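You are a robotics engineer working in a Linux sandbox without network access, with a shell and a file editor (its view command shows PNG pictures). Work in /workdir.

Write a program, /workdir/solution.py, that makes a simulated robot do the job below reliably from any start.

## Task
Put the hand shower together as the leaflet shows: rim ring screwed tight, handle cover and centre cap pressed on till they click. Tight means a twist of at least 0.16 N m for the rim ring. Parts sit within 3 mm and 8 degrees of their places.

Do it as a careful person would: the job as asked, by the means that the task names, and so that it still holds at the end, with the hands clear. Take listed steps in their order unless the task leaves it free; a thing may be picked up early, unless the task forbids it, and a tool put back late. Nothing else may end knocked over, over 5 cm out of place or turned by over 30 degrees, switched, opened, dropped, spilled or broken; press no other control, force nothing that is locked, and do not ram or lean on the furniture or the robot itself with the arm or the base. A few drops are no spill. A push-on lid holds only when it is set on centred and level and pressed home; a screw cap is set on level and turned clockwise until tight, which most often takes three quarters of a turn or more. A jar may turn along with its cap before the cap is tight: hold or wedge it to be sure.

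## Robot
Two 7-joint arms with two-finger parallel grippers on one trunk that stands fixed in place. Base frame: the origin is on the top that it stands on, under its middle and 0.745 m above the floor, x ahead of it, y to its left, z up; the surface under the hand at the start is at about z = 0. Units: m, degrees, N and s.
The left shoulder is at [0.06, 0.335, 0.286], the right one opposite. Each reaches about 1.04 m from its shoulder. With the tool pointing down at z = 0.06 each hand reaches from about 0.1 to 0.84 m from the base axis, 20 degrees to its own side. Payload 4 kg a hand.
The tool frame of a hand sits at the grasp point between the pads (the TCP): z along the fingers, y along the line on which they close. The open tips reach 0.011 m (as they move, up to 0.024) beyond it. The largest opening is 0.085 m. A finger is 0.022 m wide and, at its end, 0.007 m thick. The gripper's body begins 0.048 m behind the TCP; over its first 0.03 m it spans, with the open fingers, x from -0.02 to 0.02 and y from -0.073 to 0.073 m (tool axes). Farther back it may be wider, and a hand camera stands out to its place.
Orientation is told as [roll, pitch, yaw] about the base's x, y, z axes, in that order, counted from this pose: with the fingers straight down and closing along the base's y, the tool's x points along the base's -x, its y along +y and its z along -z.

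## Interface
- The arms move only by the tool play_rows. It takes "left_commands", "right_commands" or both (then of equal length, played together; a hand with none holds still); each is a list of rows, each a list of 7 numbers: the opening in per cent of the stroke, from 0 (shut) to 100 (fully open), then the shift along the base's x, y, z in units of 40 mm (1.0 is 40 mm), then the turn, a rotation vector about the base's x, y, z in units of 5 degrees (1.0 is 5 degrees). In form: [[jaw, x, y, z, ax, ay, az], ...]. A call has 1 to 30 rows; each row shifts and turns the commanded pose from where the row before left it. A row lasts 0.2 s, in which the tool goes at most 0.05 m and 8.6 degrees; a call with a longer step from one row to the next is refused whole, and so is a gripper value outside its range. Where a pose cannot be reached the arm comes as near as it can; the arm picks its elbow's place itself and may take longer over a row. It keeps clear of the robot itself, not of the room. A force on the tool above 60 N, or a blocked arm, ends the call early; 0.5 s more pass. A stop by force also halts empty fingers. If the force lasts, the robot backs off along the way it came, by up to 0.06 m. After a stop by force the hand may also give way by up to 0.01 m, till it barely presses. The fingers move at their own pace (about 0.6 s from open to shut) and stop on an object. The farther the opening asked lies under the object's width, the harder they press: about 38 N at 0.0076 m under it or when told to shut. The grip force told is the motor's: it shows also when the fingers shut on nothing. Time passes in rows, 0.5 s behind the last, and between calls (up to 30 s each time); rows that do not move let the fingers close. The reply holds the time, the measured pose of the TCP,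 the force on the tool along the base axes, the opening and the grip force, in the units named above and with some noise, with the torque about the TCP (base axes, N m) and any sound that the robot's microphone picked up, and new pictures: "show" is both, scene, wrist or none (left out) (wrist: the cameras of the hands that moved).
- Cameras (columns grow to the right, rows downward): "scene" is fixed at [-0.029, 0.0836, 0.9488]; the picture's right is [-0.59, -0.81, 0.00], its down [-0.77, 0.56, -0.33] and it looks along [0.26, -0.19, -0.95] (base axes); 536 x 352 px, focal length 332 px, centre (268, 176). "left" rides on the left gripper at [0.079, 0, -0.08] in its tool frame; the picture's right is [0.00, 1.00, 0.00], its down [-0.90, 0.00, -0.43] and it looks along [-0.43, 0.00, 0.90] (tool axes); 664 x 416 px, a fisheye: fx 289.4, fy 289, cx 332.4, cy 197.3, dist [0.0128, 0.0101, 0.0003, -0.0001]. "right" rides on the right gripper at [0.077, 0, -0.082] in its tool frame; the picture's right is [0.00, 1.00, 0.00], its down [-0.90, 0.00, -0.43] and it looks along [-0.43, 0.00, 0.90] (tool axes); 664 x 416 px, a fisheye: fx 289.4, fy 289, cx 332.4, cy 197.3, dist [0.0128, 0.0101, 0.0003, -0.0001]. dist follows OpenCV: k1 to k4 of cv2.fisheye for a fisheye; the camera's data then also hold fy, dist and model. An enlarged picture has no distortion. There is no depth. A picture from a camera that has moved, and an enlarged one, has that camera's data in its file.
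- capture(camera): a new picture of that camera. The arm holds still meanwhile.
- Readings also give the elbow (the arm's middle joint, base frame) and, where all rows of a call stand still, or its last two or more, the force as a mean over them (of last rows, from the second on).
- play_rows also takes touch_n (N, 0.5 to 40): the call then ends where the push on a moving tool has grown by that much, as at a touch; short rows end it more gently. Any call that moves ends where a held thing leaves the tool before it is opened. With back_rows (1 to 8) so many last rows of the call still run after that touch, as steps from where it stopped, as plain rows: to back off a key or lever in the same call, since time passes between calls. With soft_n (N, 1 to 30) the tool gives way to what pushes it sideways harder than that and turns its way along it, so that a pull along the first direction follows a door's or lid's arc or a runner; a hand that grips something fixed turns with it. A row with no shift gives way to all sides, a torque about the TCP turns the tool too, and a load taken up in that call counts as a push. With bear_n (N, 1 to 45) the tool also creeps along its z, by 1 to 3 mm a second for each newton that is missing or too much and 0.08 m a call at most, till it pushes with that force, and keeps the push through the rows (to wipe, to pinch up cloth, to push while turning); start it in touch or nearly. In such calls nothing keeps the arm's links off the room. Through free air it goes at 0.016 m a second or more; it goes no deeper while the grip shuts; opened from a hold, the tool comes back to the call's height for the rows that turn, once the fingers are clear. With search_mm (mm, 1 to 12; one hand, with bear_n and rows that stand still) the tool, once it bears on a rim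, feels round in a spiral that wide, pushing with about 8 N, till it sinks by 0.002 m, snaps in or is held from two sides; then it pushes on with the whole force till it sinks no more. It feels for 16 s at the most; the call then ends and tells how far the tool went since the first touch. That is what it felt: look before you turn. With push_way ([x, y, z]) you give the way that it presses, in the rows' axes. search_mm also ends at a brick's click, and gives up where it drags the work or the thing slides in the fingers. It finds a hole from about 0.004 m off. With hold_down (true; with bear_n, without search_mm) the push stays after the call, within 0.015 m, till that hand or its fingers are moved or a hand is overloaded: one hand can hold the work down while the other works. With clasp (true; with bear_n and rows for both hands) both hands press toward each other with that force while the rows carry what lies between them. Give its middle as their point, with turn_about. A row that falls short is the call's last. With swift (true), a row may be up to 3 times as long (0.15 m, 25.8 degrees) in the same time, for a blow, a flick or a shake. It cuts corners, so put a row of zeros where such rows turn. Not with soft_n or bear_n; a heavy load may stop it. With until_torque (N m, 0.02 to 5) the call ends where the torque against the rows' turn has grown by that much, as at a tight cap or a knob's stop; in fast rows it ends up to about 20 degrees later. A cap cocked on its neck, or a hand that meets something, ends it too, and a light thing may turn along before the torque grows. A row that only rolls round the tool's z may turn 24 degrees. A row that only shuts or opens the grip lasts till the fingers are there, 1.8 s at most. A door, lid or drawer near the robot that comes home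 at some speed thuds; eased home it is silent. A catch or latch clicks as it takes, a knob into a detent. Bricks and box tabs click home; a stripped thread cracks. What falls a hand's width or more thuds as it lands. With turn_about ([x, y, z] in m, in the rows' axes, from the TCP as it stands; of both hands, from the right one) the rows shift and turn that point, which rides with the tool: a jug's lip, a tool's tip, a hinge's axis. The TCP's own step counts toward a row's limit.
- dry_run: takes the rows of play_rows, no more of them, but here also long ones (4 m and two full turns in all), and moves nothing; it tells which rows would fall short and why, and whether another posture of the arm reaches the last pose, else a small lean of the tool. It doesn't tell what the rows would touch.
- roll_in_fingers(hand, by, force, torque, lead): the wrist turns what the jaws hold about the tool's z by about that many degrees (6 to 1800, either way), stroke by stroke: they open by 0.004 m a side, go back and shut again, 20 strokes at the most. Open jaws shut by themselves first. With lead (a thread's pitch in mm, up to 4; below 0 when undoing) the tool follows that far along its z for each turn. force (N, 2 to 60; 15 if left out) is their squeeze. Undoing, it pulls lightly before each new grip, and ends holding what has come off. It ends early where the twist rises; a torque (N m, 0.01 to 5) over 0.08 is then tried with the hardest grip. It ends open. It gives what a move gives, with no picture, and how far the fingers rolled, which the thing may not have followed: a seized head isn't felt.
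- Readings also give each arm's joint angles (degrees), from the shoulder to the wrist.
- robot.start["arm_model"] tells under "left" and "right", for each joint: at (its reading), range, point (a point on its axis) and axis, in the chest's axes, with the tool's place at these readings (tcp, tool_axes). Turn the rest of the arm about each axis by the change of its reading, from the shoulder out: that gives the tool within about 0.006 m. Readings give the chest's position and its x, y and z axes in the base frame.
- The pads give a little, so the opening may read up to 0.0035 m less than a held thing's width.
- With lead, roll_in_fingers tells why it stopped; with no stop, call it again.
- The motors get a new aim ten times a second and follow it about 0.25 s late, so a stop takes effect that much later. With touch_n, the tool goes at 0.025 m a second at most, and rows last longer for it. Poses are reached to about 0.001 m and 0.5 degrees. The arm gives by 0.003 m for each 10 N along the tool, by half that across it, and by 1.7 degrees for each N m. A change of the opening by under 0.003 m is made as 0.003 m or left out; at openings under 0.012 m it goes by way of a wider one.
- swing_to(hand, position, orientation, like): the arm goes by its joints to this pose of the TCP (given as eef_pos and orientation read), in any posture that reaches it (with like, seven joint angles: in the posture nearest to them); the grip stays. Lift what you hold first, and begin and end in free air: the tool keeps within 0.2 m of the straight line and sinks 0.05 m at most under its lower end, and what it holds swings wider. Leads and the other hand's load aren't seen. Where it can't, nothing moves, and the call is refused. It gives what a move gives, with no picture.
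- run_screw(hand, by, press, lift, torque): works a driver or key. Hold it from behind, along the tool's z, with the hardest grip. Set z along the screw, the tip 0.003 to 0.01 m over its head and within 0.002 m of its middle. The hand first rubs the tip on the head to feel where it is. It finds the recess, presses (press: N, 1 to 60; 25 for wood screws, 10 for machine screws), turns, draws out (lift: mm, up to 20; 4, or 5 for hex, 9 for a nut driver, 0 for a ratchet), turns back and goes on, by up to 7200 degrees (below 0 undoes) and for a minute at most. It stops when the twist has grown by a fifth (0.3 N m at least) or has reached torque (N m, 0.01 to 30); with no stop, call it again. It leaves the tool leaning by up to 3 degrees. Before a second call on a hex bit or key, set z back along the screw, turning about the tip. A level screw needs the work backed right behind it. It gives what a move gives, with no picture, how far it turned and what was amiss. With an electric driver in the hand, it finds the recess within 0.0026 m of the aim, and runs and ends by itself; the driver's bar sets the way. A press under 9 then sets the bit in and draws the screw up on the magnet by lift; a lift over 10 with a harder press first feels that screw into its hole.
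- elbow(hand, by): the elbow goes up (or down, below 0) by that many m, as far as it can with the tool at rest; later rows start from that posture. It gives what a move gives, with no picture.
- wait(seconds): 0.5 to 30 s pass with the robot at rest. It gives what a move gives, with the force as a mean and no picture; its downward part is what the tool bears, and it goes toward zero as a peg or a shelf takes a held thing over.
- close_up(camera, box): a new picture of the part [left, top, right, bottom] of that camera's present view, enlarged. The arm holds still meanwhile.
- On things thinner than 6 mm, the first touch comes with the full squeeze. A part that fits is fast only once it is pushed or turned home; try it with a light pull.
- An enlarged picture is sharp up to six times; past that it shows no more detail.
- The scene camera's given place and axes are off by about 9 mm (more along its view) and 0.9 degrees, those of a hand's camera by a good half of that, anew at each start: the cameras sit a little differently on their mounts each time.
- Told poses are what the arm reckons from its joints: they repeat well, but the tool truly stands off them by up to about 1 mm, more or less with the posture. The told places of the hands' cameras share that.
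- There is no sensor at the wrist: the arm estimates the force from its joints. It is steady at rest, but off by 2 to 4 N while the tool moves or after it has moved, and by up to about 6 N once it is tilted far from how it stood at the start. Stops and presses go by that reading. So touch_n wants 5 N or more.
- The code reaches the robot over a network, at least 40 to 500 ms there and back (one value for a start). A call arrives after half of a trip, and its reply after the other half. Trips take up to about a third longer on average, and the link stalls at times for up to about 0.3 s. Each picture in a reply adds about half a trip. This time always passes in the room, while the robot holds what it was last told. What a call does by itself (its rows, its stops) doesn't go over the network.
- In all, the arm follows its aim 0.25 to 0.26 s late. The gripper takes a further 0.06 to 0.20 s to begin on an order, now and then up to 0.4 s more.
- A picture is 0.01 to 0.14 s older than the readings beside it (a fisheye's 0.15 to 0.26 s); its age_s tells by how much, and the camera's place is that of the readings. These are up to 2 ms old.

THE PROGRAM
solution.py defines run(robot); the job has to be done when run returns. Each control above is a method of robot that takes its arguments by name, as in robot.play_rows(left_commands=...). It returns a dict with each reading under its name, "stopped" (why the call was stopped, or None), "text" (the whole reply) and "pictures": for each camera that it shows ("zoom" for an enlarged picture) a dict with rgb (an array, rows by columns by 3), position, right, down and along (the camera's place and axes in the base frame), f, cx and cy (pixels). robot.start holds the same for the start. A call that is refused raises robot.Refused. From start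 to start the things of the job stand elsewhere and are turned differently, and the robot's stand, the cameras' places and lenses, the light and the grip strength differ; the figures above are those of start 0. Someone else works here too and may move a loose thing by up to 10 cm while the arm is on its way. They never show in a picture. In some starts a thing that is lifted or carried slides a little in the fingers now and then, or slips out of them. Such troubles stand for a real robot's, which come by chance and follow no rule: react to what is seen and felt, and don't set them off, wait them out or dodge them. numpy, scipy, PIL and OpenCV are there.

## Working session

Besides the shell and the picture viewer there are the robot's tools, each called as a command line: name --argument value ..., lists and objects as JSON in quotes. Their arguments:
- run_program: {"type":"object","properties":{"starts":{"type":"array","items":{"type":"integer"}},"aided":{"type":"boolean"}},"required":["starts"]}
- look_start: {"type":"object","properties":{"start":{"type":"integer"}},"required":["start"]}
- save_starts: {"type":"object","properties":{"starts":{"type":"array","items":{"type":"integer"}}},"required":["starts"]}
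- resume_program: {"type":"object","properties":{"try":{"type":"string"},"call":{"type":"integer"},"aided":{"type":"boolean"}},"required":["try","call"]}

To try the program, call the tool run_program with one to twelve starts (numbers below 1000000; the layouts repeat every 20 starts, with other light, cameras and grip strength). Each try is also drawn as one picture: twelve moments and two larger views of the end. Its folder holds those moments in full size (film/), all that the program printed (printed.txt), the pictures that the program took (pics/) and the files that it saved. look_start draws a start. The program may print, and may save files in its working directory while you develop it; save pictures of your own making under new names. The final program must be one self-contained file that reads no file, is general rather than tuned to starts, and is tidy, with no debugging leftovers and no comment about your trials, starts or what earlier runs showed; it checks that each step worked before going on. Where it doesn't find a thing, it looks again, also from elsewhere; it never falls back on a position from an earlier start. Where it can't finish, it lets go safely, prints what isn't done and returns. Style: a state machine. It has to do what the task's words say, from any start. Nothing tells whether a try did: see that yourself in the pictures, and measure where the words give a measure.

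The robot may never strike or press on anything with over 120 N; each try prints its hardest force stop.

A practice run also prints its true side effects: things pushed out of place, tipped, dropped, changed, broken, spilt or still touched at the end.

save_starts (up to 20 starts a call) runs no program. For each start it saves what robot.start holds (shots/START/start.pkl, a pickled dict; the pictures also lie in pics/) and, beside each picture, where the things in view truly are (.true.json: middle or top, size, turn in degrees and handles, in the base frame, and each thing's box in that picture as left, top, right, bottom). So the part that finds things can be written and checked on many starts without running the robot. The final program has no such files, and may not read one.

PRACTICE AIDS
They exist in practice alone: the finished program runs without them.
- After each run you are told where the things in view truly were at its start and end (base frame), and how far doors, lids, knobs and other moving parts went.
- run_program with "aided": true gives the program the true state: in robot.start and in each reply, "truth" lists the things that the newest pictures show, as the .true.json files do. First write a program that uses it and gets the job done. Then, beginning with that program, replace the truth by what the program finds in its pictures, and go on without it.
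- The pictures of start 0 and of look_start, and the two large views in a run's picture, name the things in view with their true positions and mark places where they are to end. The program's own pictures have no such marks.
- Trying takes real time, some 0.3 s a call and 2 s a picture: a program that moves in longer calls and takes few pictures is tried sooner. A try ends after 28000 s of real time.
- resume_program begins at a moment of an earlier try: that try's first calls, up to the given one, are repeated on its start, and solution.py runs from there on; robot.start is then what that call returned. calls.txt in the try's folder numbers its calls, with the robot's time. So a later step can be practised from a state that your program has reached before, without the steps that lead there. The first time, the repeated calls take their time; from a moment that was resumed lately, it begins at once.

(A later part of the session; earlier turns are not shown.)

```bash
cd /workdir && cat src/60_plan.py src/90_dev.py
```

```text
# ---------------------------------------------------------------- choosing grasps

LEVEL = 4.0     # a part that slopes more than this is laid flat before it is put in
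STEEP = 50.0    # and one that slopes more than this is turned upright on the way


def stones(pose, start, end, radius, top):
    """Upright round obstacles as rows of (x, y, radius, top), along a line (mm) in the pose's frame."""
    count = 1 + int(np.hypot(*np.subtract(end, start)) / max(radius / 2, 4))
    return [(*pose.xy(*place), radius * MM, top * MM) for place in np.linspace(start, end, count)]


def fixtures(board, ringed, stand):
    """The body with its pegs, the seal's stand, the cradle, the board's edge, the leaflet and the robot's columns."""
    body = Pose.flat(board.xy(*CUP_ON_BOARD), 0.0, board.yaw)
    posts = [(body, (0, 0), 30.3, 50 if ringed else 36), (body, (0, 0), 27.2, 46), (body, (0, 0), 4.5, 55)]
    posts += [(board, STAND_ON_BOARD, 28.7, 22)] * stand
    posts += [(body, (u, side * v), 4.5, 29) for u, v in ((-21.5, 28), (21.5, 28), (143, 19)) for side in (-1, 1)]
    posts += [(board, (u, v), 3, 20) for u in (181, 248.6) for v in (54.5, 75.5)]
    posts += [(Pose.flat((0.0, 0.0), 0.0), place, 55, 1000) for place in ((0, 0), (60, 335), (60, -335))]
    found = [stone for pose, place, radius, top in posts for stone in stones(pose, place, place, radius, top)]
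    found += stones(body, (30, 0), (140, 0), 14, 37)
    for side in (-1, 1):
        found += stones(board, (-280, 115 * side), (280, 115 * side), 10, 12)
        found += stones(board, (280 * side, -115), (280 * side, 115), 10, 12)
    for height in range(20, 280, 30):
        found += stones(board, (-215, 162 + height / 2), (215, 162 + height / 2), 25, height + 15)
    return found


def half_height(kind, turn):
    """How far a part that is turned like this reaches above and below its middle."""
    x, y, z = np.abs(turn.as_matrix()[2]) * kind.size * MM / 2
    return z + (x + y if kind.long else np.hypot(x, y))


def footprint(kind, pose):
    length, width, _ = kind.size
    half = (length - width) / 2
    return stones(pose, (-half, 0), (half, 0), width / 2 + 2 * kind.long, (pose.centre[2] + half_height(kind, pose.turn)) / MM)


def room_at(points, obstacles):
    """The least level distance from any of the points to an obstacle that rises above it."""
    distances = cdist(points[:, :2], obstacles[:, :2]) - obstacles[:, 2]
    return distances[points[:, 2:] < obstacles[:, 3]].min(initial=np.inf)


@lru_cache(maxsize=None)
def hand_points(inner, outer):
    """Points under the fingers, the gripper's body, its camera and the wrist, counted from the fingertips."""
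    tiers = [(-11, 11, inner, outer + 7, 0), (-12, 12, inner, outer + 15, 7), (-20, 20, inner, outer + 33, 27),
             (-20, 20, 0, 73, 66), (0, 105, 0, 40, 73), (-40, 40, 0, 50, 100)]
    tiers += [(-50, 50, 0, 50, height) for height in range(150, 400, 60)]
    points = []
    for back, front, near, far, height in tiers:
        xs, ys = (np.linspace(a, b, 2 + int((b - a) / (6 + height / 5))) for a, b in ((back, front), (near, far)))
        points += [(x, side * y, height) for x, y, side in product(xs, ys, (-1, 1))]
    return np.array(points) * MM


@dataclass
class Grasp:
    """Where the fingertips go, and how the hand stands."""
    xy: np.ndarray
    heading: float
    tips: float
    width: float
    cost: float = 0.0
    lean: tuple = UPRIGHT
    hand: Hand = None

    @property
    def opening(self):
        return self.width + (6.5 if self.lean[0] else 11.5 if self.width < 10 * MM else 9) * MM

    @property
    def frame(self):
        return Pose(at(self.xy, self.tips), about_z(self.heading, self.lean))

    @property
    def place(self):
        """Where the TCP goes."""
        return self.frame.carry(np.array([0.0, 0.0, tip_length(self.width)]))

    def crowding(self, obstacles):
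        points = hand_points(round(self.width / 2 / MM + 1.5), round(self.opening / 2 / MM))
        return crowding(room_at(self.frame.carry(points), obstacles))

    def strain(self, hand):
        wrist = self.frame.carry(np.array([0.0, 0.0, WRIST]))
        if self.lean == UPRIGHT or hand.span(self.place) < REACH[0]:
            return strain(hand, self.place, self.heading)
        return strain(hand, wrist, self.heading) + (hand.roll(wrist, self.heading) / 45) ** 2


def wall_grasps(pose, on_stand):
    """The ways to pinch the seal's wall: high up if it slopes, and leaning where the stand's spigot fills it."""
    found, top = [], pose.centre[2] + SEAL_WALL_RADIUS * np.sin(np.radians(pose.tilt))
    for angle, side in product(range(0, 360, 15), (-1, 1)):
        wall = pose.carry(at(SEAL_WALL_RADIUS * way(angle), 0.0))
        along = pose.turn.apply(at(way(angle - 90 * side), 0.0))
        grasp = Grasp(wall[:2], bearing(along), max(wall[2] - SEAL.depth * MM, STAND_TOP * on_stand), SEAL_WALL)
        if pose.tilt > LEVEL:
            grasp.cost = (top - wall[2]) / MM / (0.3 if on_stand else 3.0) + (along[2] / 0.3) ** 2
        elif on_stand:
            grasp.xy = wall[:2] - 0.9 * MM * way(bearing(wall - pose.centre))
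            grasp.tips, grasp.lean = STAND_TOP - 2 * MM, (-35.0 * side, 0.0)
        found.append(grasp)
    return found


def long_grasps(kind, pose):
    """The ways to take a long part across its length."""
    axis = pose.turn.apply([MM, 0.0, 0.0])
    across = np.abs(pose.turn.inv().apply(at(way(pose.yaw + 90), 0.0))) @ kind.size * MM
    width = kind.size[1] * MM if kind is CARTRIDGE else across
    return [Grasp(pose.centre[:2] + shift * axis[:2], pose.yaw + turn,
                  pose.centre[2] + shift * axis[2] + (higher - kind.depth) * MM, width, (shift / 10) ** 2 + higher)
            for turn, shift, higher in product((0, 180), range(-28, 29, 7), (0, 2.5 if kind is CARTRIDGE else 5.8))]


def round_grasps(kind, pose):
    """The ways to take a round part across a diameter that is about level; a steep one, also higher up."""
    radius, thickness, tilt = kind.size[0] * MM / 2, kind.size[2] * MM, np.radians(pose.tilt)
    downhill = bearing(pose.up) if pose.tilt > LEVEL else 0.0
    uphill = at(-np.cos(tilt) * way(downhill), np.sin(tilt))
    lean = (0.0, 20.0) if pose.tilt > 135 else UPRIGHT
    found = []
    for skew, share in product(range(0, 360, 10), (0.0, 0.25, 0.5) if 30 < pose.tilt < 150 else (0.0,)):
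        slope = np.arcsin(np.sin(tilt) * abs(np.sin(np.radians(skew))))
        if slope < np.radians(22):
            place = pose.centre + (share * radius - 3 * MM * (10 < pose.tilt <= 30)) * uphill
            tips = place[2] - radius * np.sin(slope) - max(kind.depth, 3.0 * (pose.tilt > 10)) * MM
            width = 2 * radius * np.cos(slope) * np.sqrt(1 - (0.6 * share) ** 2) + thickness * np.sin(slope) / 2
            cost = (np.degrees(slope) / 5) ** 2 + 16 * share + 40 * (STEEP < pose.tilt <= 135 and 90 < skew < 270)
            found.append(Grasp(place[:2], downhill + skew, tips + 3 * MM * (lean != UPRIGHT), width, cost, lean))
    if thickness > 10 * MM and pose.tilt <= 30:
        found += [replace(grasp, tips=grasp.tips + 5.8 * MM, cost=grasp.cost + 6) for grasp in found]
    return found


def righting(held):
    """The hand's lean at which a part that it holds in this pose is left to settle upright."""
    x, y, z = held.up
    if abs(y) > max(abs(x), 0.7):
        return float(np.copysign(45.0, y)), 0.0
    slope = (bearing((z, x)) + 120.0) % 360.0 - 120.0
    return 0.0, float(np.clip(np.copysign(25.0, slope) - slope, -60.0, 25.0))


def strain(hand, xy, heading):
    """How awkward a pose is for the arm; infinite where it is out of reach."""
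    span, roll = hand.span(xy), abs(hand.roll(xy, heading))
    if not REACH[0] <= span <= REACH[1] or roll > 160:
        return np.inf
    return (max(0.27 - span, 0.0, span - 0.68) / 0.015) ** 2 + (roll / 90) ** 2 + (max(roll - 120, 0.0) / 10) ** 2


def crowding(room):
    return (max(7 * MM - room, 0.0) / (2 * MM)) ** 2 + (30.0 if room < 0 else 0.0)


# ======== development hooks
import pickle as _pk
_LOG=open('log.txt','w'); _N=[0]; _J=[None]; _T={}; _CLK=[0]; _CALLS=[0]
def _log(*a): print(f'[{_CALLS[0]} {_CLK[0]:.0f}s]',*a,file=_LOG,flush=True)
def _mm(v,d=1): return np.round(np.asarray(v)*1000,d).tolist()
class _Robot:
    def __init__(s,r): s._r=r; s.start=r.start; s.Refused=r.Refused
    def __getattr__(s,n):
        f=getattr(s._r,n)
        def g(**k):
            r=f(**k); _CALLS[0]+=1; _CLK[0]=r.get('clock',_CLK[0])
            for t in r.get('truth') or []: _T[t['name']]=t
            extra=[l for l in r['text'].split('\n') if not re.match(r'(clock|left_|right_|chest|picture|scene|left|right|zoom|truth|stops so far)',l) and l.strip()]
            if n not in('capture','close_up') and (extra or r['stopped']): _log('   ',n,{a:b for a,b in k.items() if 'commands' not in a and a not in('like',)},'->',' | '.join(extra)[:330])
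            return r
        return g
_settle=settle
def settle(pictures,shape,start,*a,**k):
    s=_settle(pictures,shape,start,*a,**k); _LAST.append((pictures,shape,s)); return s
_LAST=[]
def _dump(tag):
    seen={}
    for pictures,shape,s in _LAST:
        for p in pictures: seen[id(p)]=(p,shape,s)
    for p,shape,s in seen.values():
        if type(p) is not Picture: continue
        im=np.ascontiguousarray(p.rgb[...,::-1].copy())
        for e in shape:
            for q in traced(p,e,s.pose)[1]:
                if abs(q).max()<1e4: cv2.circle(im,(int(q[0]*8),int(q[1]*8)),7,(0,255,255),-1,cv2.LINE_AA,3)
        _N[0]+=1; cv2.imwrite(f'o{_N[0]:03d}_{tag}.jpg',im)
        _pk.dump(dict(rgb=cv2.imencode('.png',p.rgb)[1],f=p.f,fy=p.fy,cx=p.cx,cy=p.cy,dist=p.dist,place=p.place,axes=p.axes,tint=p.tint,centre=s.pose.centre,quat=s.pose.turn.as_quat(),truth=dict(_T),tool=(_J[0].hand.place,_J[0].hand.turn.as_quat(),_J[0].hand.gap)),open(f'o{_N[0]:03d}_{tag}.pkl','wb')) if KEEP else None
    for pictures,shape,s in _LAST[-3:]:
        _log(f'      fit {tag} o{_N[0]:03d} c={_mm(s.pose.centre)} tilt={s.pose.tilt:.1f} yaw={s.pose.yaw:.1f} sup={s.support:.2f}')
    _LAST.clear()
def _truth(k):
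    t=_T.get(k.name); return '' if not t else f"TRUE {_mm(t.get('centre',[0,0,0]),0)} tilt {t['tilt']} yaw {t['yaw']}"
def _hook(name):
    f=getattr(Job,name)
    def g(s,*a,**k):
        _J[0]=s; kind=s.todo[0] if s.todo else CAP; r=None
        try:
            r=f(s,*a,**k); return r
        except Exception as e:
            r=f'!! {e}'; raise
        finally:
            if name=='calibrate': del _LAST[:-1]
            _dump(name+'_'+kind.name.split()[0]+kind.name.split()[1][0]); h=s.hand; x=''
            if name=='calibrate' and h.mount is not None: x=f'mount {_mm(h.mount[:3])} {np.round(np.degrees(h.mount[3:]),2).tolist()}'
            if name=='approach' and s.grasp: x=f'grasp {s.grasp.hand.side} hd {s.grasp.heading:.0f} tips {s.grasp.tips*1000:.1f} cost {s.grasp.cost:.1f}'
            if name in('pick','measure_held') and s.held: x=f'held {_mm(s.held.centre)} tilt {s.held.tilt:.1f} yaw {s.held.yaw:.1f}'
            if name=='survey': x=str({k.name[:6]:_mm(p.centre[:2],0) for k,p in s.lying.items()})
            if name=='feel_top' and isinstance(r,float): r=round(r*1000,1)
            if name=='find_seat' and s.body: x=f'seat {_mm(s.seat.centre)}'
            _log(f"{name} {kind.name} -> {getattr(r,'name',r) if not isinstance(r,Pose) else 'pose'} | {h.side[0]} {_mm(h.place)} hd {h.heading:.0f} gap {h.gap*1000:.1f} {x} {_truth(kind)}")
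    setattr(Job,name,g)
for _n in [s.name.lower() for s in State]+['calibrate','confirm','find_seat','measure_held','feel_top']:
    if _n!='align': _hook(_n)
_lower=Hand.lower
def _lw(s,z,*a):
    p=s.place.copy(); r=_lower(s,z,*a); j=_J[0]
    _log(f'      lower from {_mm(p)} to {z*1000:.1f}: touch={r} at {_mm(s.place)} tips {s.tips*1000:.1f}'+(f' part z {(s.place[2]+j.held.centre[2])*1000:.1f}' if j and j.held else '')); return r
Hand.lower=_lw
KEEP=False
_VIEWS=[]
_view=Hand.view
def _vw(s,*a):
    p=_view(s,*a); _VIEWS.append(p); del _VIEWS[:-6]; return p
Hand.view=_vw
def _ser(p): return dict(rgb=cv2.imencode('.png',p.rgb)[1],f=p.f,fy=p.fy,cx=p.cx,cy=p.cy,dist=p.dist,place=p.place,axes=p.axes,tint=p.tint)
def _ps(p): return None if p is None else (p.centre,p.turn.as_quat())
def _save(tag,s,**k):
    _N[0]+=1; _pk.dump(dict(kind=s.kind.name,pics=[_ser(p) for p in _VIEWS],truth=dict(_T),body=_ps(s.body),todo=[k.name for k in s.todo],lying={k.name:_ps(p) for k,p in s.lying.items()},**k),open(f'd{_N[0]:03d}_{tag}.pkl','wb')); return _N[0]
class _Skip(Exception): pass
_inspect=Job.inspect
def _insp(s,guess):
    _VIEWS.clear(); r=_inspect(s,guess); k=s.kind; t=_T.get(k.name)
    if not(s.handled or len(_VIEWS)>1): return r
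    n=_save('inspect',s,guess=_ps(guess),result=_ps(r))
    if not t: return r
    c=np.array(t['centre']); tilt=t['tilt'] if k is not CARTRIDGE else (r.tilt if r else 0)
    if k is SEAL: tilt=min(tilt,180-tilt)
    near=np.linalg.norm((c-guess.centre)[:2])<.035
    ok=(r is None and not near) or (r is not None and np.linalg.norm(r.centre-c)<.004 and abs(r.tilt-tilt)<10)
    _log(f"  INSPECT d{n:03d} {k.name} {'ok' if ok else 'WRONG'} views {len(_VIEWS)} got {r and _mm(r.centre)} {r and round(r.tilt)} true {_mm(c,0)} {t['tilt']} body {_mm(s.body.local(c)[:2],0)}")
    if ok or not ASSIST: return r
    if not near: return None
    if tilt>120 and k is not CAP:
        if k in(COVER,RING): raise _Skip()
        tilt=180-tilt
    if k.long: ps=[Pose(c,about_z(t['yaw'],(ro,pi))) for ro in ((0,) if k is CARTRIDGE else range(-120,121,10)) for pi in range(-60,61,5)]; ps=[p for p in ps if k is CARTRIDGE or abs(p.tilt-tilt)<6]
    else: ps=[turned(Pose.flat(c,c[2]),[tilt],at(way(a),0.))[0] for a in range(0,360,10)]
    shape=(Outline(drum(k.size[0]/2,-k.size[2]/2,k.size[2]/2-1),'grey'),) if k.shade=='grey' else k.shape
    return sweep(_VIEWS[-2:],shape,ps,1,1.)
Job.inspect=_insp
_survey=Job.survey
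def _sv(s):
    _VIEWS.clear()
    try: r=_survey(s)
    except Trouble: r=None
    k=s.kind; t=_T.get(k.name)
    if s.handled and t:
        del _VIEWS[:max(0,[i for i,p in enumerate(_VIEWS) if p.dist is not None][-1])]; del _VIEWS[1:]
        n=_save('survey',s); c=np.array(t['centre']); g=s.lying.get(k)
        ok=g is not None and np.linalg.norm((g.centre-c)[:2])<.015
        _log(f"  SURVEY d{n:03d} {k.name} {'ok' if ok else 'WRONG'} got {g and _mm(g.centre[:2],0)} yaw {g and round(g.yaw)} true {_mm(c,0)} tilt {t['tilt']} yaw {t['yaw']}")
        if not ok and ASSIST: s.lying[k]=Pose.flat(c,.025,t['yaw']); return State.APPROACH
    if r is None: raise Trouble('it is not in view')
    return r
Job.survey=_sv
_align=Job.align; _DROPS={}; _RNG=[None]
def _al(s):
    k,h,g=s.kind,s.hand,_RNG[0]
    if _DROPS.get(k,0)>=DROPS or g.random()<.15: return _align(s)
    _DROPS[k]=_DROPS.get(k,0)+1; x=g.random(); d=way(g.uniform(0,360))
    others=[p.centre[:2] for p in s.lying.values()]+[s.board.xy(*STAND_ON_BOARD)]
    if x<.5: target=s.body.xy(0,0)+way(g.uniform(0,360))*np.sqrt(g.random())*(.032+k.size[1]*.0005)
    elif x<.7: target=s.body.xy(g.uniform(40,150),g.uniform(-25,25))
    else: target=others[g.integers(len(others))]+way(g.uniform(0,360))*np.sqrt(g.random())*(.022+k.size[1]*.0005)
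    target=h.within(target-h.turn.apply(s.held.centre)[:2],.29,.67); hd=h.azimuth(target)+g.uniform(-60,60)*(k is not SEAL)
    s.go(target-.035*d,TRAVEL_Z,hd); h.move(target+.035*d,gap=h.gap+.004); h.grip(0.); h.grip(0.)
    t=_T.get(k.name); _log(f'  DROP {k.name} at body {_mm(s.body.local(at(target,0))[:2],0)}')
    s.confirm_hold(); return _align(s)
Job.align=_al
def run(robot):
    _RNG[0]=np.random.default_rng(int(robot.start['pictures']['scene']['rgb'].sum())+SEED)
    j=Job(_Robot(robot)); j.todo=j.todo[FIRST:]; j.run()
def _run(s):
    state=State.FIND_BOARD
    while s.todo:
        s.visits+=1; skip=False
        try: state=getattr(s,state.name.lower())()
        except (Trouble,s.robot.Refused) as e: _log('TROUBLE',s.kind.name,e); s.troubles+=1; state=State.RECOVER
        except _Skip: skip=True
        if s.todo and (skip or s.troubles>9 or s.visits>80):
            t=_T.get(s.kind.name); print('SKIPPED',s.kind.name,'flipped' if skip else ''); _log('SKIPPED',s.kind.name)
            for step in (s.get_clear,s.put_down):
                with suppress(Trouble,s.robot.Refused): step()
            s.lying.pop(s.kind,None)
            if s.kind in(WHEEL,SPREADER,NOZZLE): s.todo=[s.kind]
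            state=s.next_part()
    s.finish()
DROPS=0; ASSIST=False; FIRST=0; SEED=0
#MODE
if DROPS: Job.run=_run
```

```bash
cd /workdir && sed -n 1,330p src/70_job.py
```

```text
# ---------------------------------------------------------------- the job

class State(Enum):
    FIND_BOARD = auto()
    SURVEY = auto()
    APPROACH = auto()
    PICK = auto()
    SET_ASIDE = auto()
    ALIGN = auto()
    INSERT = auto()
    TIGHTEN = auto()
    PRESS = auto()
    CHECK = auto()
    CHECK_SEAL = auto()
    RECOVER = auto()
    FINISH = auto()


class Trouble(Exception):
    """A step did not go as it should."""


TROUBLE_LIMIT = 14
VISIT_LIMIT = 150
SEATED = 2 * MM


class Job:
    """One method for each state; each returns the state that follows."""

    def __init__(self, robot):
        self.robot = robot
        self.hands = [Hand(robot, 'left'), Hand(robot, 'right')]
        self.hand = self.hands[0]
        self.todo = list(PARTS)
        self.body = None        # the cup's rim, with the board's axes
        self.lying = {}         # where each loose part was last seen
        self.grasp = None
        self.held = None        # the held part's pose in the tool's frame
        self.held_gap = 0.0
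        self.looks = 0
        self.begin_part()

    def begin_part(self):
        self.visits = self.troubles = self.misses = self.asides = 0
        self.handled = False    # it has been lifted
        self.fastened = False   # it has clicked, or is screwed tight
        self.rejected = False   # it is at its place, but does not sit right
        self.refuted = []       # places where the part was thought to lie and didn't
        self.blocked = []       # grasps that didn't work
        self.taken = []         # places where something stood in the way

    def run(self):
        state = State.FIND_BOARD
        while state is not State.FINISH:
            self.visits += 1
            try:
                state = getattr(self, state.name.lower())()
            except (Trouble, self.robot.Refused) as trouble:
                print(f'{self.kind.name}: {trouble}')
                self.troubles += 1
                state = State.RECOVER
            if self.troubles > TROUBLE_LIMIT or self.visits > VISIT_LIMIT:
                state = State.FINISH
        self.finish()

    # -- what is known

    @property
    def kind(self):
        return self.todo[0]

    @property
    def board(self):
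        return Pose.flat(self.body.xy(*np.negative(CUP_ON_BOARD)), 0.0, self.body.yaw)

    @property
    def cup_shape(self):
        return OPEN_CUP if RING in self.todo else RINGED_CUP

    @property
    def seat(self):
        """Where the present part belongs."""
        xy = self.body.xy(*CHANNEL_ON_BODY) if self.kind.long else self.body.centre
        return Pose(at(xy, self.kind.seat * MM), self.body.turn)

    def seat_heading(self, hand):
        """Along the handle for long parts; for round ones near the present heading, with the wrist at ease."""
        xy = self.seat.centre
        if self.kind.long:
            return min((self.body.yaw, self.body.yaw + 180), key=lambda heading: abs(hand.roll(xy, heading)))
        return hand.azimuth(xy) + float(np.clip(hand.roll(xy, hand.heading), -45, 45))

    def seat_strain(self, hand):
        return strain(hand, self.seat.centre, self.seat_heading(hand))

    def placer(self):
        """The hand that suits the seat."""
        return min(self.hands, key=lambda hand: self.seat_strain(hand) + 5.0 * (hand is not self.hand))

    def obstacles(self, stand=True):
        others = [stone for kind, pose in self.lying.items() if kind is not self.kind for stone in footprint(kind, pose)]
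        return np.array(fixtures(self.board, RING not in self.todo, stand) + others + self.taken)

    def on_stand(self, pose):
        return self.kind is SEAL and np.linalg.norm(pose.centre[:2] - self.board.xy(*STAND_ON_BOARD)) < 15 * MM

    def on_seat(self, pose):
        return np.linalg.norm((pose.centre - self.seat.centre)[:2]) < 15 * MM

    def outside(self, xy):
        """How far this place lies beyond the board's edge."""
        return (np.abs(self.board.local(at(xy, 0.0))[:2]) - [0.29, 0.125]).max()

    def rests(self, guess):
        """The heights at which the present part's middle may rest level at about this place."""
        if self.on_stand(guess):
            return [STAND_TOP]
        if self.on_seat(guess):
            return [guess.centre[2]]
        outside = self.outside(guess.centre)
        floors = [BOARD_TOP] * bool(outside < 12 * MM) + [0.0] * bool(outside > -5 * MM)
        return [floor + self.kind.size[2] * MM / 2 for floor in floors]

    def holding(self):
        return self.held is not None and self.hand.gap > max(self.held_gap - 5 * MM, self.held_gap / 2)

    # -- moving

    def go(self, *place, **options):
        """A move through free air that has to arrive, with the held part still there."""
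        for _ in range(3):
            stop = self.hand.move(*place, **options)
            self.confirm_hold()
            if stop is None:
                return
            if 'left the tool' not in stop:
                break
        raise Trouble(f'the move ended early ({stop})')

    def confirm_hold(self):
        if self.held is not None and not self.holding():
            self.held = None
            raise Trouble('it slipped out of the fingers')

    def rise(self, gap=None):
        """Goes straight up till the fingers and what they hold are above everything on the board."""
        hand, z = self.hand, TRAVEL_Z
        if gap is not None:
            hand.grip(gap)
        if self.held is not None:
            z = max(z, CLEAR_Z + half_height(self.kind, hand.turn * self.held.turn) - hand.turn.apply(self.held.centre)[2])
        self.go(z=max(z, hand.aim[2]), step=0.02)
        if hand.lean != UPRIGHT and self.held is None:
            self.go(lean=UPRIGHT)

    def look_from(self, xy, z, heading, **options):
        """Brings the hand to rest as near to this viewpoint as the arm allows."""
        far = min(REACH[1], np.sqrt(0.72 ** 2 - (z + 0.03) ** 2))
        self.go(self.hand.within(xy, REACH[0] + 0.01, far), z, heading, rest=2, **options)

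    def use(self, hand):
        """Makes this the working hand, with the other one out of the way and its camera calibrated."""
        if hand is not self.hand or hand.parked:
            self.hand.park()
            self.hand = hand
            hand.swing(hand.within(self.body.centre, far=0.6), hand.azimuth(self.body.centre))
        if hand.mount is None:
            self.calibrate()

    def calibrate(self):
        """Finds the camera's true place on the hand from views of the cup with the wrist turned."""
        hand, shape, cup = self.hand, self.cup_shape, self.body
        ahead = hand.azimuth(cup.centre)
        self.look_from(cup.centre[:2] - 0.06 * way(ahead), 0.19, ahead, gap=STROKE)
        pictures = [hand.view(cup.centre, 0.075)]
        board = np.median(pictures[0].colours(cup.carry(disc_patch(42, 60, -32))) / pictures[0].tint, axis=0)
        hand.tint = BOARD_COLOUR / (board / board.sum())
        cup = sweep(pictures, shape, along_sight(pictures[0], cup, (-10, 0, 10)), 40, 1.2)
        sight = cup.centre - pictures[0].place
        cup = Pose(cup.centre + sight * (RIM_TOP - cup.centre[2]) / sight[2], cup.turn)
        for roll in (-85, 0, 85):
            self.look_from(cup.centre[:2], 0.09, ahead + roll)
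            pictures.append(hand.view(cup.centre, 0.05))
        mount, sighting = bundle(pictures, shape, cup)
        if sighting.support < 0.5:
            self.body = None
            raise Trouble('the shower body is not where the board has it')
        hand.mount, self.body = mount, sighting.pose

    # -- the states

    def find_board(self):
        """Looks for the board from high up, and then for the body on it."""
        hand = self.hand
        for other in self.hands:
            if not other.parked:
                other.move(other.within(other.aim, far=0.6), HIGH_Z)
        next(other for other in self.hands if other is not hand).park()
        for place, heading in (((0.30, -0.05), 20.0), ((0.36, 0.12), 0.0), ((0.33, -0.16), -20.0)):
            hand.swing(hand.within(np.array(place) * [1.0, hand.sign], far=0.6), heading * hand.sign)
            hand.move(rest=2)
            picture = hand.view()
            plan = Plan([picture], Pose.flat((0.35, 0.0), BOARD_TOP), (0.55, 0.65), 5 * MM)
            score, xy, yaw = plan.search(BOARD, np.arange(0.0, 180.0, 3.0), count=1)[0]
            if score > 0.25:
                yaw += 180.0 * (way(yaw + 90) @ xy < 0)
                board = settle([picture], BOARD.shape, Pose.flat(xy, BOARD_TOP, yaw), (10, 10, 0, 0, 0, 3), (10, 5, 3)).pose
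                self.body = Pose.flat(board.xy(*CUP_ON_BOARD), RIM_TOP, board.yaw)
                self.calibrate()
                return State.SURVEY if self.held is None else State.ALIGN
        raise Trouble('the board is not in view')

    def survey(self):
        """Looks down on the whole board for the loose parts, from another place each time that one is missed."""
        self.use(self.hand)
        board, kind = self.board, self.kind
        u, v, z = ((0, -50, 0.30), (-130, -90, 0.27), (130, -90, 0.27), (0, 20, 0.34))[self.looks % 4]
        self.look_from(board.xy(u, v), z, board.yaw + 90, gap=STROKE)
        plan = Plan([self.hand.view()], Pose.flat(board.centre, 0.02, board.yaw), (0.44, 0.3), MM)
        u, v, _ = np.moveaxis(board.local(plan.points), -1, 0)

        def distance(xy):
            return np.linalg.norm(plan.points[..., :2] - xy[:2], axis=2)

        reached = [(distance(hand.shoulder) > REACH[0]) & (distance(hand.shoulder) < REACH[1]) for hand in self.hands]
        allowed = ((v < 0.15) | (np.abs(u) > 0.25)) & np.any(reached, axis=0) & (distance(np.zeros(2)) > 0.1)
        allowed &= distance(self.body.centre) > 22 * MM
        self.lying = {}
        for part in self.todo:
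            where = np.all([allowed] + [distance(xy) > 15 * MM for xy in self.refuted * (part is kind)], axis=0)
            for score, xy, yaw in plan.search(part, board.yaw + np.arange(0.0, 180.0, 7.5) if part.long else [0.0], where):
                pose = Pose.flat(xy, BOARD_TOP + part.size[2] * MM / 2, yaw)
                if score > (0.45 if part.shade == 'grey' else 0.18) and (self.outside(xy) < 0 or self.confirm(part, pose)):
                    self.lying[part] = pose
                    break
        if kind not in self.lying and self.handled:
            where = np.all([np.abs(u) < 0.31, np.abs(v) < 0.14] + [distance(xy) > 20 * MM for xy in self.refuted], axis=0)
            if kind.shade == 'grey':
                where &= (np.abs(u) < 0.285) & (np.abs(v) < 0.12) & (distance(self.body.centre) > 31 * MM * (kind is not NOZZLE))
                for part, pose in self.lying.items():
                    where &= distance(pose.centre) > (part.size[0] / 2 + 2) * MM
            xy = plan.blot(kind, where)
            if xy is None and all(np.linalg.norm(old - self.seat.centre[:2]) > MM for old in self.refuted):
                xy = self.seat.centre
            if xy is not None:
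                yaw = plan.search(kind, np.arange(0.0, 180.0, 7.5), distance(xy) < 10 * MM, 1)[0][2] if kind.long else 0.0
                self.lying[kind] = Pose.flat(xy, 0.03, yaw)
        if kind in self.lying:
            return State.APPROACH
        self.looks += 1
        if self.looks % 4 == 0:
            self.refuted = []
        if self.handled:
            return State.CHECK
        raise Trouble('it is not in view')

    def confirm(self, part, guess):
        """Whether an enlarged picture from afar shows this part beside the board."""
        picture = self.hand.view(guess.centre, part.size[0] * MM / 2 + 0.03)
        sighting = fit_flat(picture, part, Pose.flat(guess.centre, part.size[2] * MM / 2, guess.yaw))
        return likeness(picture, part, sighting.pose) > 0.5 and sighting.support > (0.9 if part.shade == 'grey' else 0.3) * part.sure

    def choose_grasp(self, pose):
        kind, on_stand = self.kind, self.on_stand(pose)
        obstacles, best = self.obstacles(stand=not on_stand), None
        for grasp in wall_grasps(pose, on_stand) if kind is SEAL else (long_grasps if kind.long else round_grasps)(kind, pose):
            tight = replace(grasp, tips=max(grasp.tips, (pose.tilt > 10) * 13 * MM)).crowding(obstacles)
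            for hand in self.hands:
                cost = grasp.cost + tight + grasp.strain(hand) + min(self.seat_strain(hand), 15.0)
                cost += (wrap(grasp.heading - hand.heading) / 120) ** 2 if hand is self.hand else 5.0
                cost += sum(20.0 if old.hand is hand else 10.0 for old in self.blocked
                            if np.linalg.norm(old.xy - grasp.xy) < 12 * MM and abs(wrap(2 * (old.heading - grasp.heading))) < 50)
                if cost < (best.cost if best else np.inf):
                    best = replace(grasp, cost=cost, hand=hand)
        if best is None:
            raise Trouble('it lies out of reach')
        return best

    def inspect(self, guess):
        """The part's pose, from where the hand is and, unless it lies level, from a second place. None if it isn't there."""
        hand, kind = self.hand, self.kind
        picture = hand.view(guess.centre, kind.size[0] * MM / 2 + 0.028)
        level = max((fit_flat(picture, kind, Pose.flat(guess.centre, z, guess.yaw)) for z in self.rests(guess)),
                    key=lambda sighting: sighting.support)
        seen = likeness(picture, kind, level.pose)
        if level.support >= kind.sure and seen > 0.5:
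            return level.pose
        if seen < 0.25 and not self.handled:
            return None
        inward = self.body.centre[:2] - hand.aim[:2]
        aside = way(hand.heading + 90) * np.sign(way(hand.heading + 90) @ inward + 1e-9)
        self.look_from(hand.aim[:2] + 0.05 * aside - 0.02 * way(hand.heading), TRAVEL_Z + 0.01, hand.heading)
        start = level.pose if seen > 0.6 else guess
        second = hand.view(start.centre, kind.size[0] * MM / 2 + 0.035)
        tilted = fit_tilted([picture, second], kind, Pose.flat(start.centre, start.centre[2], start.yaw))
        return tilted.pose if tilted.support >= 0.7 * kind.sure and likeness(second, kind, tilted.pose) > 0.5 else None

    def approach(self):
        """Goes over the part with the hand that suits it, and looks at it closely."""
        kind = self.kind
        if kind not in self.lying:
            return State.SURVEY
        guess = self.lying[kind]
        grasp = self.choose_grasp(guess)
        self.use(grasp.hand)
        self.blocked.append(grasp)
        self.go(grasp.hand.within(guess.centre), TRAVEL_Z, grasp.heading, gap=STROKE, rest=2)
        self.blocked.pop()
        pose = self.inspect(guess)
        if pose is None:
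            self.refuted.append(self.lying.pop(kind).centre[:2])
            raise Trouble('it is not where it was seen')
        if np.linalg.norm((pose.centre - self.seat.centre)[:2]) < 4 * MM and pose.tilt < 15 and not self.rejected:
            del self.lying[kind]
            return State.CHECK
        self.lying[kind] = pose
        self.grasp = self.choose_grasp(pose)
        if self.grasp.hand is not grasp.hand or np.linalg.norm((pose.centre - guess.centre)[:2]) > 15 * MM:
            return State.APPROACH
        return State.PICK

    def pick(self):
        hand, kind, grasp, pose = self.hand, self.kind, self.grasp, self.lying[self.kind]
        pinch, place = kind is SEAL, grasp.place
        opened = tip_length(grasp.opening) - tip_length(grasp.width)
        self.blocked.append(grasp)
        self.go(place[:2], hand.aim[2], grasp.heading, gap=grasp.opening, lean=grasp.lean)
```

```bash
cd /workdir && sed -n 331,606p src/70_job.py
```

```text
        hand.arrive(place[:2], place[2] + opened + max(16 * MM, 32 * MM - grasp.tips))
        if hand.lower(place[2] - 3 * MM * pinch, 2 * MM) and hand.place[2] > place[2]:
            if hand.place[2] - place[2] - opened > max(0.0, BOARD_TOP * (pose.tilt > 10) - grasp.tips) + 3 * MM:
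                raise Trouble('the fingers met something on their way down')
            hand.move(z=hand.aim[2] - opened)
        hand.grip(0.0)
        if abs(hand.gap - grasp.width) > min((7 if pose.tilt > 10 else 4) * MM, grasp.width / 2):
            hand.grip(grasp.opening)
            raise Trouble('the fingers did not close on it')
        self.blocked.pop()
        plain = pose.tilt <= LEVEL and hand.lean == UPRIGHT
        middle = hand.tool.local(pose.centre)
        if plain or not pinch:
            middle[1] = np.sign(middle[1]) * SEAL_WALL_RADIUS * pinch
        self.held, self.held_gap = Pose(middle, Rotation.identity() if plain else hand.turn.inv() * pose.turn), hand.gap
        self.refuted, self.handled, self.fastened, self.rejected = [], True, False, False
        del self.lying[kind]
        if kind is RING and self.on_seat(pose) and pose.centre[2] < RING.entered * MM and pose.tilt < 10:
            hand.screw(-1080.0)
        self.go(z=hand.aim[2] + 27 * MM, step=0.01, rest=1)
        self.rise()
        return State.ALIGN if plain and np.isfinite(self.seat_strain(hand)) else State.SET_ASIDE

    def free_spot(self):
        """A clear place on the board for this hand, and also for one that reaches the seat."""
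        hand, board, obstacles = self.hand, self.board, self.obstacles()
        radius = max(self.kind.size[0] * MM / 2, 0.042 * (self.kind is SEAL), 0.025)
        placer, options = self.placer(), []
        for u, v in product(range(-260, 261, 10), range(-100, 101, 10)):
            xy = board.xy(u, v)
            room = min(room_at(at(xy, BOARD_TOP + MM)[None], obstacles), 0.3 - abs(u) * MM, 0.135 - abs(v) * MM) - radius
            cost = crowding(room - 18 * MM) + 10 * np.linalg.norm(xy - hand.place[:2])
            cost += sum(4 * strain(other, xy, other.azimuth(xy)) for other in (hand, placer))
            options.append((cost, xy))
        return min(options, key=lambda option: option[0])[1]

    def set_aside(self):
        """Lays the held part upright on a clear place of the board, to be taken anew."""
        hand, kind, held = self.hand, self.kind, self.held
        spot, obstacles = self.free_spot(), self.obstacles()
        tilt = Pose(spot, hand.turn * held.turn).tilt
        lean = righting(held) if tilt > STEEP else hand.lean
        fingertips = np.array([0.0, 0.0, -tip_length(hand.gap)])
        dip = -about_z(0.0, lean).apply(hand_points(0, round(hand.gap / 2 / MM)))[:, 2].min()

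        def placed(heading):
            xy = spot + about_z(heading, lean).apply(fingertips - held.centre)[:2]
            return Grasp(xy, heading, BOARD_TOP + dip + MM, hand.gap, lean=lean)

        def cost(grasp):
            other = min(strain(self.placer(), grasp.xy, grasp.heading), 1.0)
            return grasp.crowding(obstacles) + 3 * (min(grasp.strain(hand), 100.0) + other)

        grasp = min(map(placed, range(0, 360, 15)), key=cost)
        self.go(grasp.place[:2], heading=grasp.heading)
        self.go(lean=lean)
        level = max(BOARD_TOP + half_height(kind, hand.turn * held.turn) - hand.turn.apply(held.centre)[2], grasp.place[2] - MM)
        self.go(z=level + 22 * MM, step=0.015)
        hand.lower(grasp.place[2] - 4 * MM, 2 * MM)
        if hand.place[2] > level + (7 if tilt < 20 else 18) * MM:
            self.taken += stones(Pose.flat(spot, 0.0), (0, 0), (0, 0), 20, 30)
            raise Trouble('the place for it is taken')
        self.held = None
        self.asides += 1
        self.lying[kind] = Pose.flat(spot, BOARD_TOP + kind.size[2] * MM / 2, grasp.heading)
        self.rise(hand.gap + 11 * MM)
        return State.APPROACH

    def viewpoint(self):
        """Where the hand stops to look at the seat: beside it, with the held part over clear board."""
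        hand, seat, obstacles = self.hand, self.seat.centre[:2], self.obstacles()
        if self.kind.long:
            heading = self.seat_heading(hand)
            options = [(seat - 0.072 * way(heading) + side * way(heading + 90), heading) for side in (-0.05, 0.05)]
        else:
            options = [(seat - 0.07 * way(heading), heading) for heading in hand.azimuth(seat) + np.arange(-75, 76, 15)]

        def cost(option):
            xy, heading = option
            under = Pose.flat(xy, 0.0, heading).carry(self.held.centre * [1.0, 1.0, 0.0]) + [0.0, 0.0, BOARD_TOP + MM]
            short = max(self.kind.size[1] * MM / 2 + 5 * MM - room_at(under[None], obstacles), 0.0)
            return short / (5 * MM) + min(strain(hand, xy, heading), 100.0) + 30 * np.linalg.norm(xy - hand.place[:2])

        return min(options, key=cost)

    def find_seat(self):
        """Looks past the held part at the place where it belongs, and renews the body's pose."""
        hand, kind = self.hand, self.kind
        xy, heading = self.viewpoint()
        self.look_from(xy, TRAVEL_Z, heading)
        if kind.long:
            guess = Pose(at(self.seat.centre, WALL_TOP), self.body.turn)
            picture = hand.view(guess.centre, 0.058)
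            rough = sweep([picture], CHANNEL, turned(guess, np.arange(-2, 2.1, 0.5)), 5, 0.3)
            rough = Pose(guess.carry(np.clip(guess.local(rough.centre), [-MM, -1, 0], [MM, 1, 0])), rough.turn)
            sighting = settle([picture], CHANNEL, rough, (1, 1, 0, 0, 0, 1), (1.2, 0.7, 0.5), guess.turn)
        else:
            picture = hand.view(self.body.centre, 0.042)
            rough = sweep([picture], self.cup_shape, [self.body], 8, 0.3)
            sighting = settle([picture], self.cup_shape, rough, (1, 1, 0, 0, 0, 0), (0.5, 0.4))
        if sighting.support < 0.4:
            self.body = None
            raise Trouble('the shower body is not where it was')
        self.body = Pose(at(sighting.pose.xy(-CHANNEL_ON_BODY[0] * kind.long, 0), RIM_TOP), sighting.pose.turn)

    def measure_held(self):
        """Measures how the part sits in the fingers. Returns whether it is level and held deep enough."""
        hand, kind, shape = self.hand, self.kind, self.kind.shaded or self.kind.shape
        guess = Pose(hand.tool.carry(self.held.centre), hand.turn)
        picture = hand.view(guess.centre, kind.size[0] * MM / 2 + 0.012)
        rough = sweep([picture], shape, along_sight(picture, guess, (0, -2, 2, 4, 6, 8)), 6, 0.5)
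        free = settle([picture], shape, rough, (2, 2, 3, 3 * (kind is SEAL), 4, 2 * kind.long), frame=hand.turn)
        if free.support < 0.7 * kind.sure:
            return False
        pose = free.pose
        sight = pose.centre - picture.place
        drop = guess.centre[2] - pose.centre[2]
        if abs(drop) < 2 * MM and pose.tilt < 3:
            pose = Pose.flat(pose.centre + 0.5 * sight * drop / sight[2], pose.centre[2] + 0.5 * drop, pose.yaw)
            pose = settle([picture], shape, pose, (1, 1, 0, 0, 0, kind.long), (0.6, 0.5)).pose
        self.held = Pose(hand.tool.local(pose.centre), hand.turn.inv() * pose.turn)
        return pose.tilt < (3.5 if kind.long else 5) and pose.centre[2] + kind.size[2] * MM / 2 > hand.tips + 2 * MM

    def align(self):
        """Carries the part to the body, and measures both."""
        self.find_seat()
        return State.INSERT if self.measure_held() or self.asides % 4 == 3 else State.SET_ASIDE

    def insert(self):
        """Lowers the part into its place, feeling for the way in if it catches."""
        hand, kind, seat, held = self.hand, self.kind, self.seat, self.held
        heading = hand.heading
        if kind.long:
            heading += wrap(2 * (seat.yaw - held.yaw - heading)) / 2
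        xy = seat.centre[:2] - about_z(heading).apply(held.centre)[:2]
        self.go(xy, TRAVEL_Z, heading)
        hand.snapped = False
        hand.arrive(xy, (kind.entry + 3) * MM - held.centre[2])
        self.confirm_hold()
        bottom = max((kind.seat - 3) * MM - held.centre[2], hand.aim[2] - 30 * MM)
        hand.lower(bottom)
        self.confirm_hold()
        if hand.place[2] + held.centre[2] > kind.entered * MM:
            hand.move(rest=2, bear_n=20.0 if kind is CAP else 10.0, search_mm=3.0)
            hand.resync()
            self.confirm_hold()
        if hand.place[2] + held.centre[2] > kind.entered * MM:
            self.misses += 1
            raise Trouble('it does not go in')
        if kind is RING:
            return State.TIGHTEN
        self.held, self.fastened = None, hand.snapped and kind in (COVER, CAP)
        self.rise(hand.gap + 10 * MM)
        return State.PRESS if kind in (COVER, CAP) and not self.fastened else State.CHECK

    def tighten(self):
        """Screws the ring down till its twist rises, and rises again at once."""
        hand, self.held = self.hand, None
        for _ in range(4):
            if hand.screw(1080.0) < 30 and 'twist' in hand.text:
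                self.fastened = True
                self.rise()
                return State.CHECK
        raise Trouble('it does not get tight')

    def feel_top(self):
        """Lowers the fingertips onto the part in its place. Returns how much too high they stop."""
        hand, kind, xy = self.hand, self.kind, self.seat.centre[:2]
        tip = tip_length(kind.probe * MM)
        top = (kind.seat + kind.size[2] / 2) * MM + tip
        self.go(xy, TRAVEL_Z, self.seat_heading(hand), gap=kind.probe * MM, rest=2)
        hand.arrive(xy, 70 * MM + tip)
        for force in (TOUCH, 2 * TOUCH):
            if not hand.lower(top - 4 * MM, 2 * MM, force) or hand.place[2] < top + SEATED:
                break
        return hand.place[2] - top

    def press(self):
        """Presses the part home with the shut fingers, harder step by step, till it snaps."""
        hand = self.hand
        hand.snapped = False
        if -SEATED < self.feel_top() < 3 * SEATED:
            idle, limit = hand.push, hand.aim[2] - 25 * MM
            while not hand.snapped and hand.push - idle < 50 and hand.aim[2] > limit:
                if hand.move(z=hand.aim[2] - (3.0 if hand.push - idle < 35 else 1.2) * MM, step=1.5 * MM, rest=1):
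                    break
        self.fastened = hand.snapped
        self.rise()
        if not self.fastened:
            raise Trouble('it does not click')
        return State.CHECK

    def check(self):
        """Feels whether the part sits at its height, and is fastened if it has to be."""
        kind = self.kind
        self.use(self.placer())
        if kind is SEAL:
            return State.CHECK_SEAL
        excess = self.feel_top()
        self.rise()
        if excess < -SEATED:
            raise Trouble('it is not in its place')
        if excess > SEATED or (kind is RING and not self.fastened):
            self.lying[kind], self.rejected = Pose(self.seat.centre + [0.0, 0.0, excess], self.seat.turn), True
            raise Trouble('it does not sit right')
        if kind in (COVER, CAP) and not self.fastened:
            return State.PRESS
        return self.next_part()

    def check_seal(self):
        """Looks whether the seal lies round the cup. If one side has caught on the rim, the fingers spread it off."""
        hand, seat = self.hand, self.seat
        heading = self.seat_heading(hand)
        self.look_from(seat.centre[:2] - 0.06 * way(heading), TRAVEL_Z, heading, gap=STROKE)
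        pose = self.inspect(seat)
        if pose is None:
            raise Trouble('it is not in its place')
        offset = pose.centre - seat.centre
        if np.linalg.norm(offset) < SEATED and pose.tilt <= LEVEL:
            return self.next_part()
        self.misses += 1
        if self.misses % 4 == 0 or not self.on_seat(pose):
            self.lying[SEAL], self.rejected = pose, True
            raise Trouble('it does not sit right')
        across = bearing(pose.up if pose.tilt > LEVEL else offset) + 90
        heading = min((across, across + 180), key=lambda h: abs(hand.roll(seat.centre, h)))
        self.go(seat.centre[:2], TRAVEL_Z, heading, gap=11 * MM, rest=2)
        hand.arrive(seat.centre[:2], 66 * MM + tip_length(11 * MM))
        hand.lower(47 * MM + tip_length(11 * MM))
        hand.move(z=hand.aim[2] - 1.5 * MM, gap=38 * MM, rest=3)
        self.rise(20 * MM)
        return State.CHECK_SEAL

    def next_part(self):
        self.todo.pop(0)
        self.begin_part()
        return State.APPROACH if self.todo else State.FINISH

    def get_clear(self):
        """Goes up from the board; fingers that do not hold the part open first."""
        hand = self.hand
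        if not self.holding():
            self.held = None
            if hand.gap < STROKE - 20 * MM and not hand.parked:
                hand.grip(hand.gap + 10 * MM)
        self.rise()

    def recover(self):
        """Gets clear, and goes on from what the hand holds."""
        self.get_clear()
        if self.body is None:
            return State.FIND_BOARD
        if self.held is not None:
            return State.ALIGN if self.misses % 2 and self.held.tilt <= LEVEL else State.SET_ASIDE
        return State.APPROACH

    def put_down(self):
        """Lays down what is held: on a clear place, or else right under the hand."""
        if self.held is not None and self.body is not None:
            with suppress(Trouble, self.robot.Refused):
                self.set_aside()
        if self.held is not None:
            self.hand.lower(tip_length(self.hand.gap), 4 * MM)
            self.held = None
            self.rise(self.hand.gap + 10 * MM)

    def finish(self):
        """Lets go of anything that is held, clears the hands away and tells what is not done."""
        for step in (self.get_clear, self.put_down, self.hand.park):
            with suppress(Trouble, self.robot.Refused):
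                step()
        print('Not done: ' + ', '.join(kind.name for kind in self.todo) if self.todo else 'The hand shower is assembled.')


def run(robot):
    Job(robot).run()
```

```bash
cd /workdir && ls runs | tail -15 && ls runs/033_start45 && head -30 runs/033_start45/log.txt | cut -c1-260
```

```text
031_start24
032_start21
032_start24
033_start40
033_start42
033_start43
033_start45
033_start46
033_start47
033_start48
033_start49
033_start50
033_start52
033_start53
033_start56
calls.txt
film
film.png
log.txt
pics
printed.txt
solution.py
[13 34s] find_board bead cartridge -> !! the board is not in view | l [330.3, -160.0, 360.3] hd -20 gap 85.1  TRUE [494.0, -391.0, 20.0] tilt 11 yaw 137.0
[13 34s] TROUBLE bead cartridge the board is not in view
[14 36s] recover bead cartridge -> FIND_BOARD | l [330.3, -160.0, 360.2] hd -20 gap 85.1  TRUE [494.0, -391.0, 20.0] tilt 11 yaw 137.0
[24 51s] find_board bead cartridge -> !! the board is not in view | l [329.8, -159.8, 360.0] hd -20 gap 85.1  TRUE [494.0, -391.0, 20.0] tilt 11 yaw 137.0
[24 51s] TROUBLE bead cartridge the board is not in view
[25 53s] recover bead cartridge -> FIND_BOARD | l [329.8, -159.8, 360.0] hd -20 gap 85.1  TRUE [494.0, -391.0, 20.0] tilt 11 yaw 137.0
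[35 68s] find_board bead cartridge -> !! the board is not in view | l [330.1, -160.3, 360.1] hd -20 gap 85.1  TRUE [494.0, -391.0, 20.0] tilt 11 yaw 137.0
[35 68s] TROUBLE bead cartridge the board is not in view
[36 70s] recover bead cartridge -> FIND_BOARD | l [330.1, -160.3, 360.0] hd -20 gap 85.1  TRUE [494.0, -391.0, 20.0] tilt 11 yaw 137.0
[46 85s] find_board bead cartridge -> !! the board is not in view | l [330.1, -159.6, 359.8] hd -20 gap 85.1  TRUE [494.0, -391.0, 20.0] tilt 11 yaw 137.0
[46 85s] TROUBLE bead cartridge the board is not in view
[47 87s] recover bead cartridge -> FIND_BOARD | l [330.1, -159.6, 359.8] hd -20 gap 85.1  TRUE [494.0, -391.0, 20.0] tilt 11 yaw 137.0
[57 102s] find_board bead cartridge -> !! the board is not in view | l [329.9, -159.8, 359.9] hd -20 gap 85.1  TRUE [494.0, -391.0, 20.0] tilt 11 yaw 137.0
[57 102s] TROUBLE bead cartridge the board is not in view
[58 104s] recover bead cartridge -> FIND_BOARD | l [329.9, -159.8, 359.8] hd -20 gap 85.1  TRUE [494.0, -391.0, 20.0] tilt 11 yaw 137.0
[68 120s] find_board bead cartridge -> !! the board is not in view | l [330.1, -159.8, 360.0] hd -20 gap 85.1  TRUE [494.0, -391.0, 20.0] tilt 11 yaw 137.0
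[68 120s] TROUBLE bead cartridge the board is not in view
[69 121s] recover bead cartridge -> FIND_BOARD | l [330.1, -159.8, 359.9] hd -20 gap 85.1  TRUE [494.0, -391.0, 20.0] tilt 11 yaw 137.0
[79 136s] find_board bead cartridge -> !! the board is not in view | l [330.1, -159.8, 359.7] hd -20 gap 85.1  TRUE [494.0, -391.0, 20.0] tilt 11 yaw 137.0
[79 136s] TROUBLE bead cartridge the board is not in view
[80 138s] recover bead cartridge -> FIND_BOARD | l [330.0, -159.8, 359.6] hd -20 gap 85.1  TRUE [494.0, -391.0, 20.0] tilt 11 yaw 137.0
[90 154s] find_board bead cartridge -> !! the board is not in view | l [330.0, -160.4, 359.7] hd -20 gap 85.1  TRUE [494.0, -391.0, 20.0] tilt 11 yaw 137.0
[90 154s] TROUBLE bead cartridge the board is not in view
[91 155s] recover bead cartridge -> FIND_BOARD | l [330.0, -160.3, 359.8] hd -20 gap 85.1  TRUE [494.0, -391.0, 20.0] tilt 11 yaw 137.0
[101 171s] find_board bead cartridge -> !! the board is not in view | l [330.0, -160.5, 360.4] hd -20 gap 85.1  TRUE [494.0, -391.0, 20.0] tilt 11 yaw 137.0
[101 171s] TROUBLE bead cartridge the board is not in view
[102 172s] recover bead cartridge -> FIND_BOARD | l [330.0, -160.5, 360.4] hd -20 gap 85.1  TRUE [494.0, -391.0, 20.0] tilt 11 yaw 137.0
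[112 188s] find_board bead cartridge -> !! the board is not in view | l [330.1, -159.8, 360.4] hd -20 gap 85.1  TRUE [494.0, -391.0, 20.0] tilt 11 yaw 137.0
[112 188s] TROUBLE bead cartridge the board is not in view
[112 188s] SKIPPED bead cartridge
```

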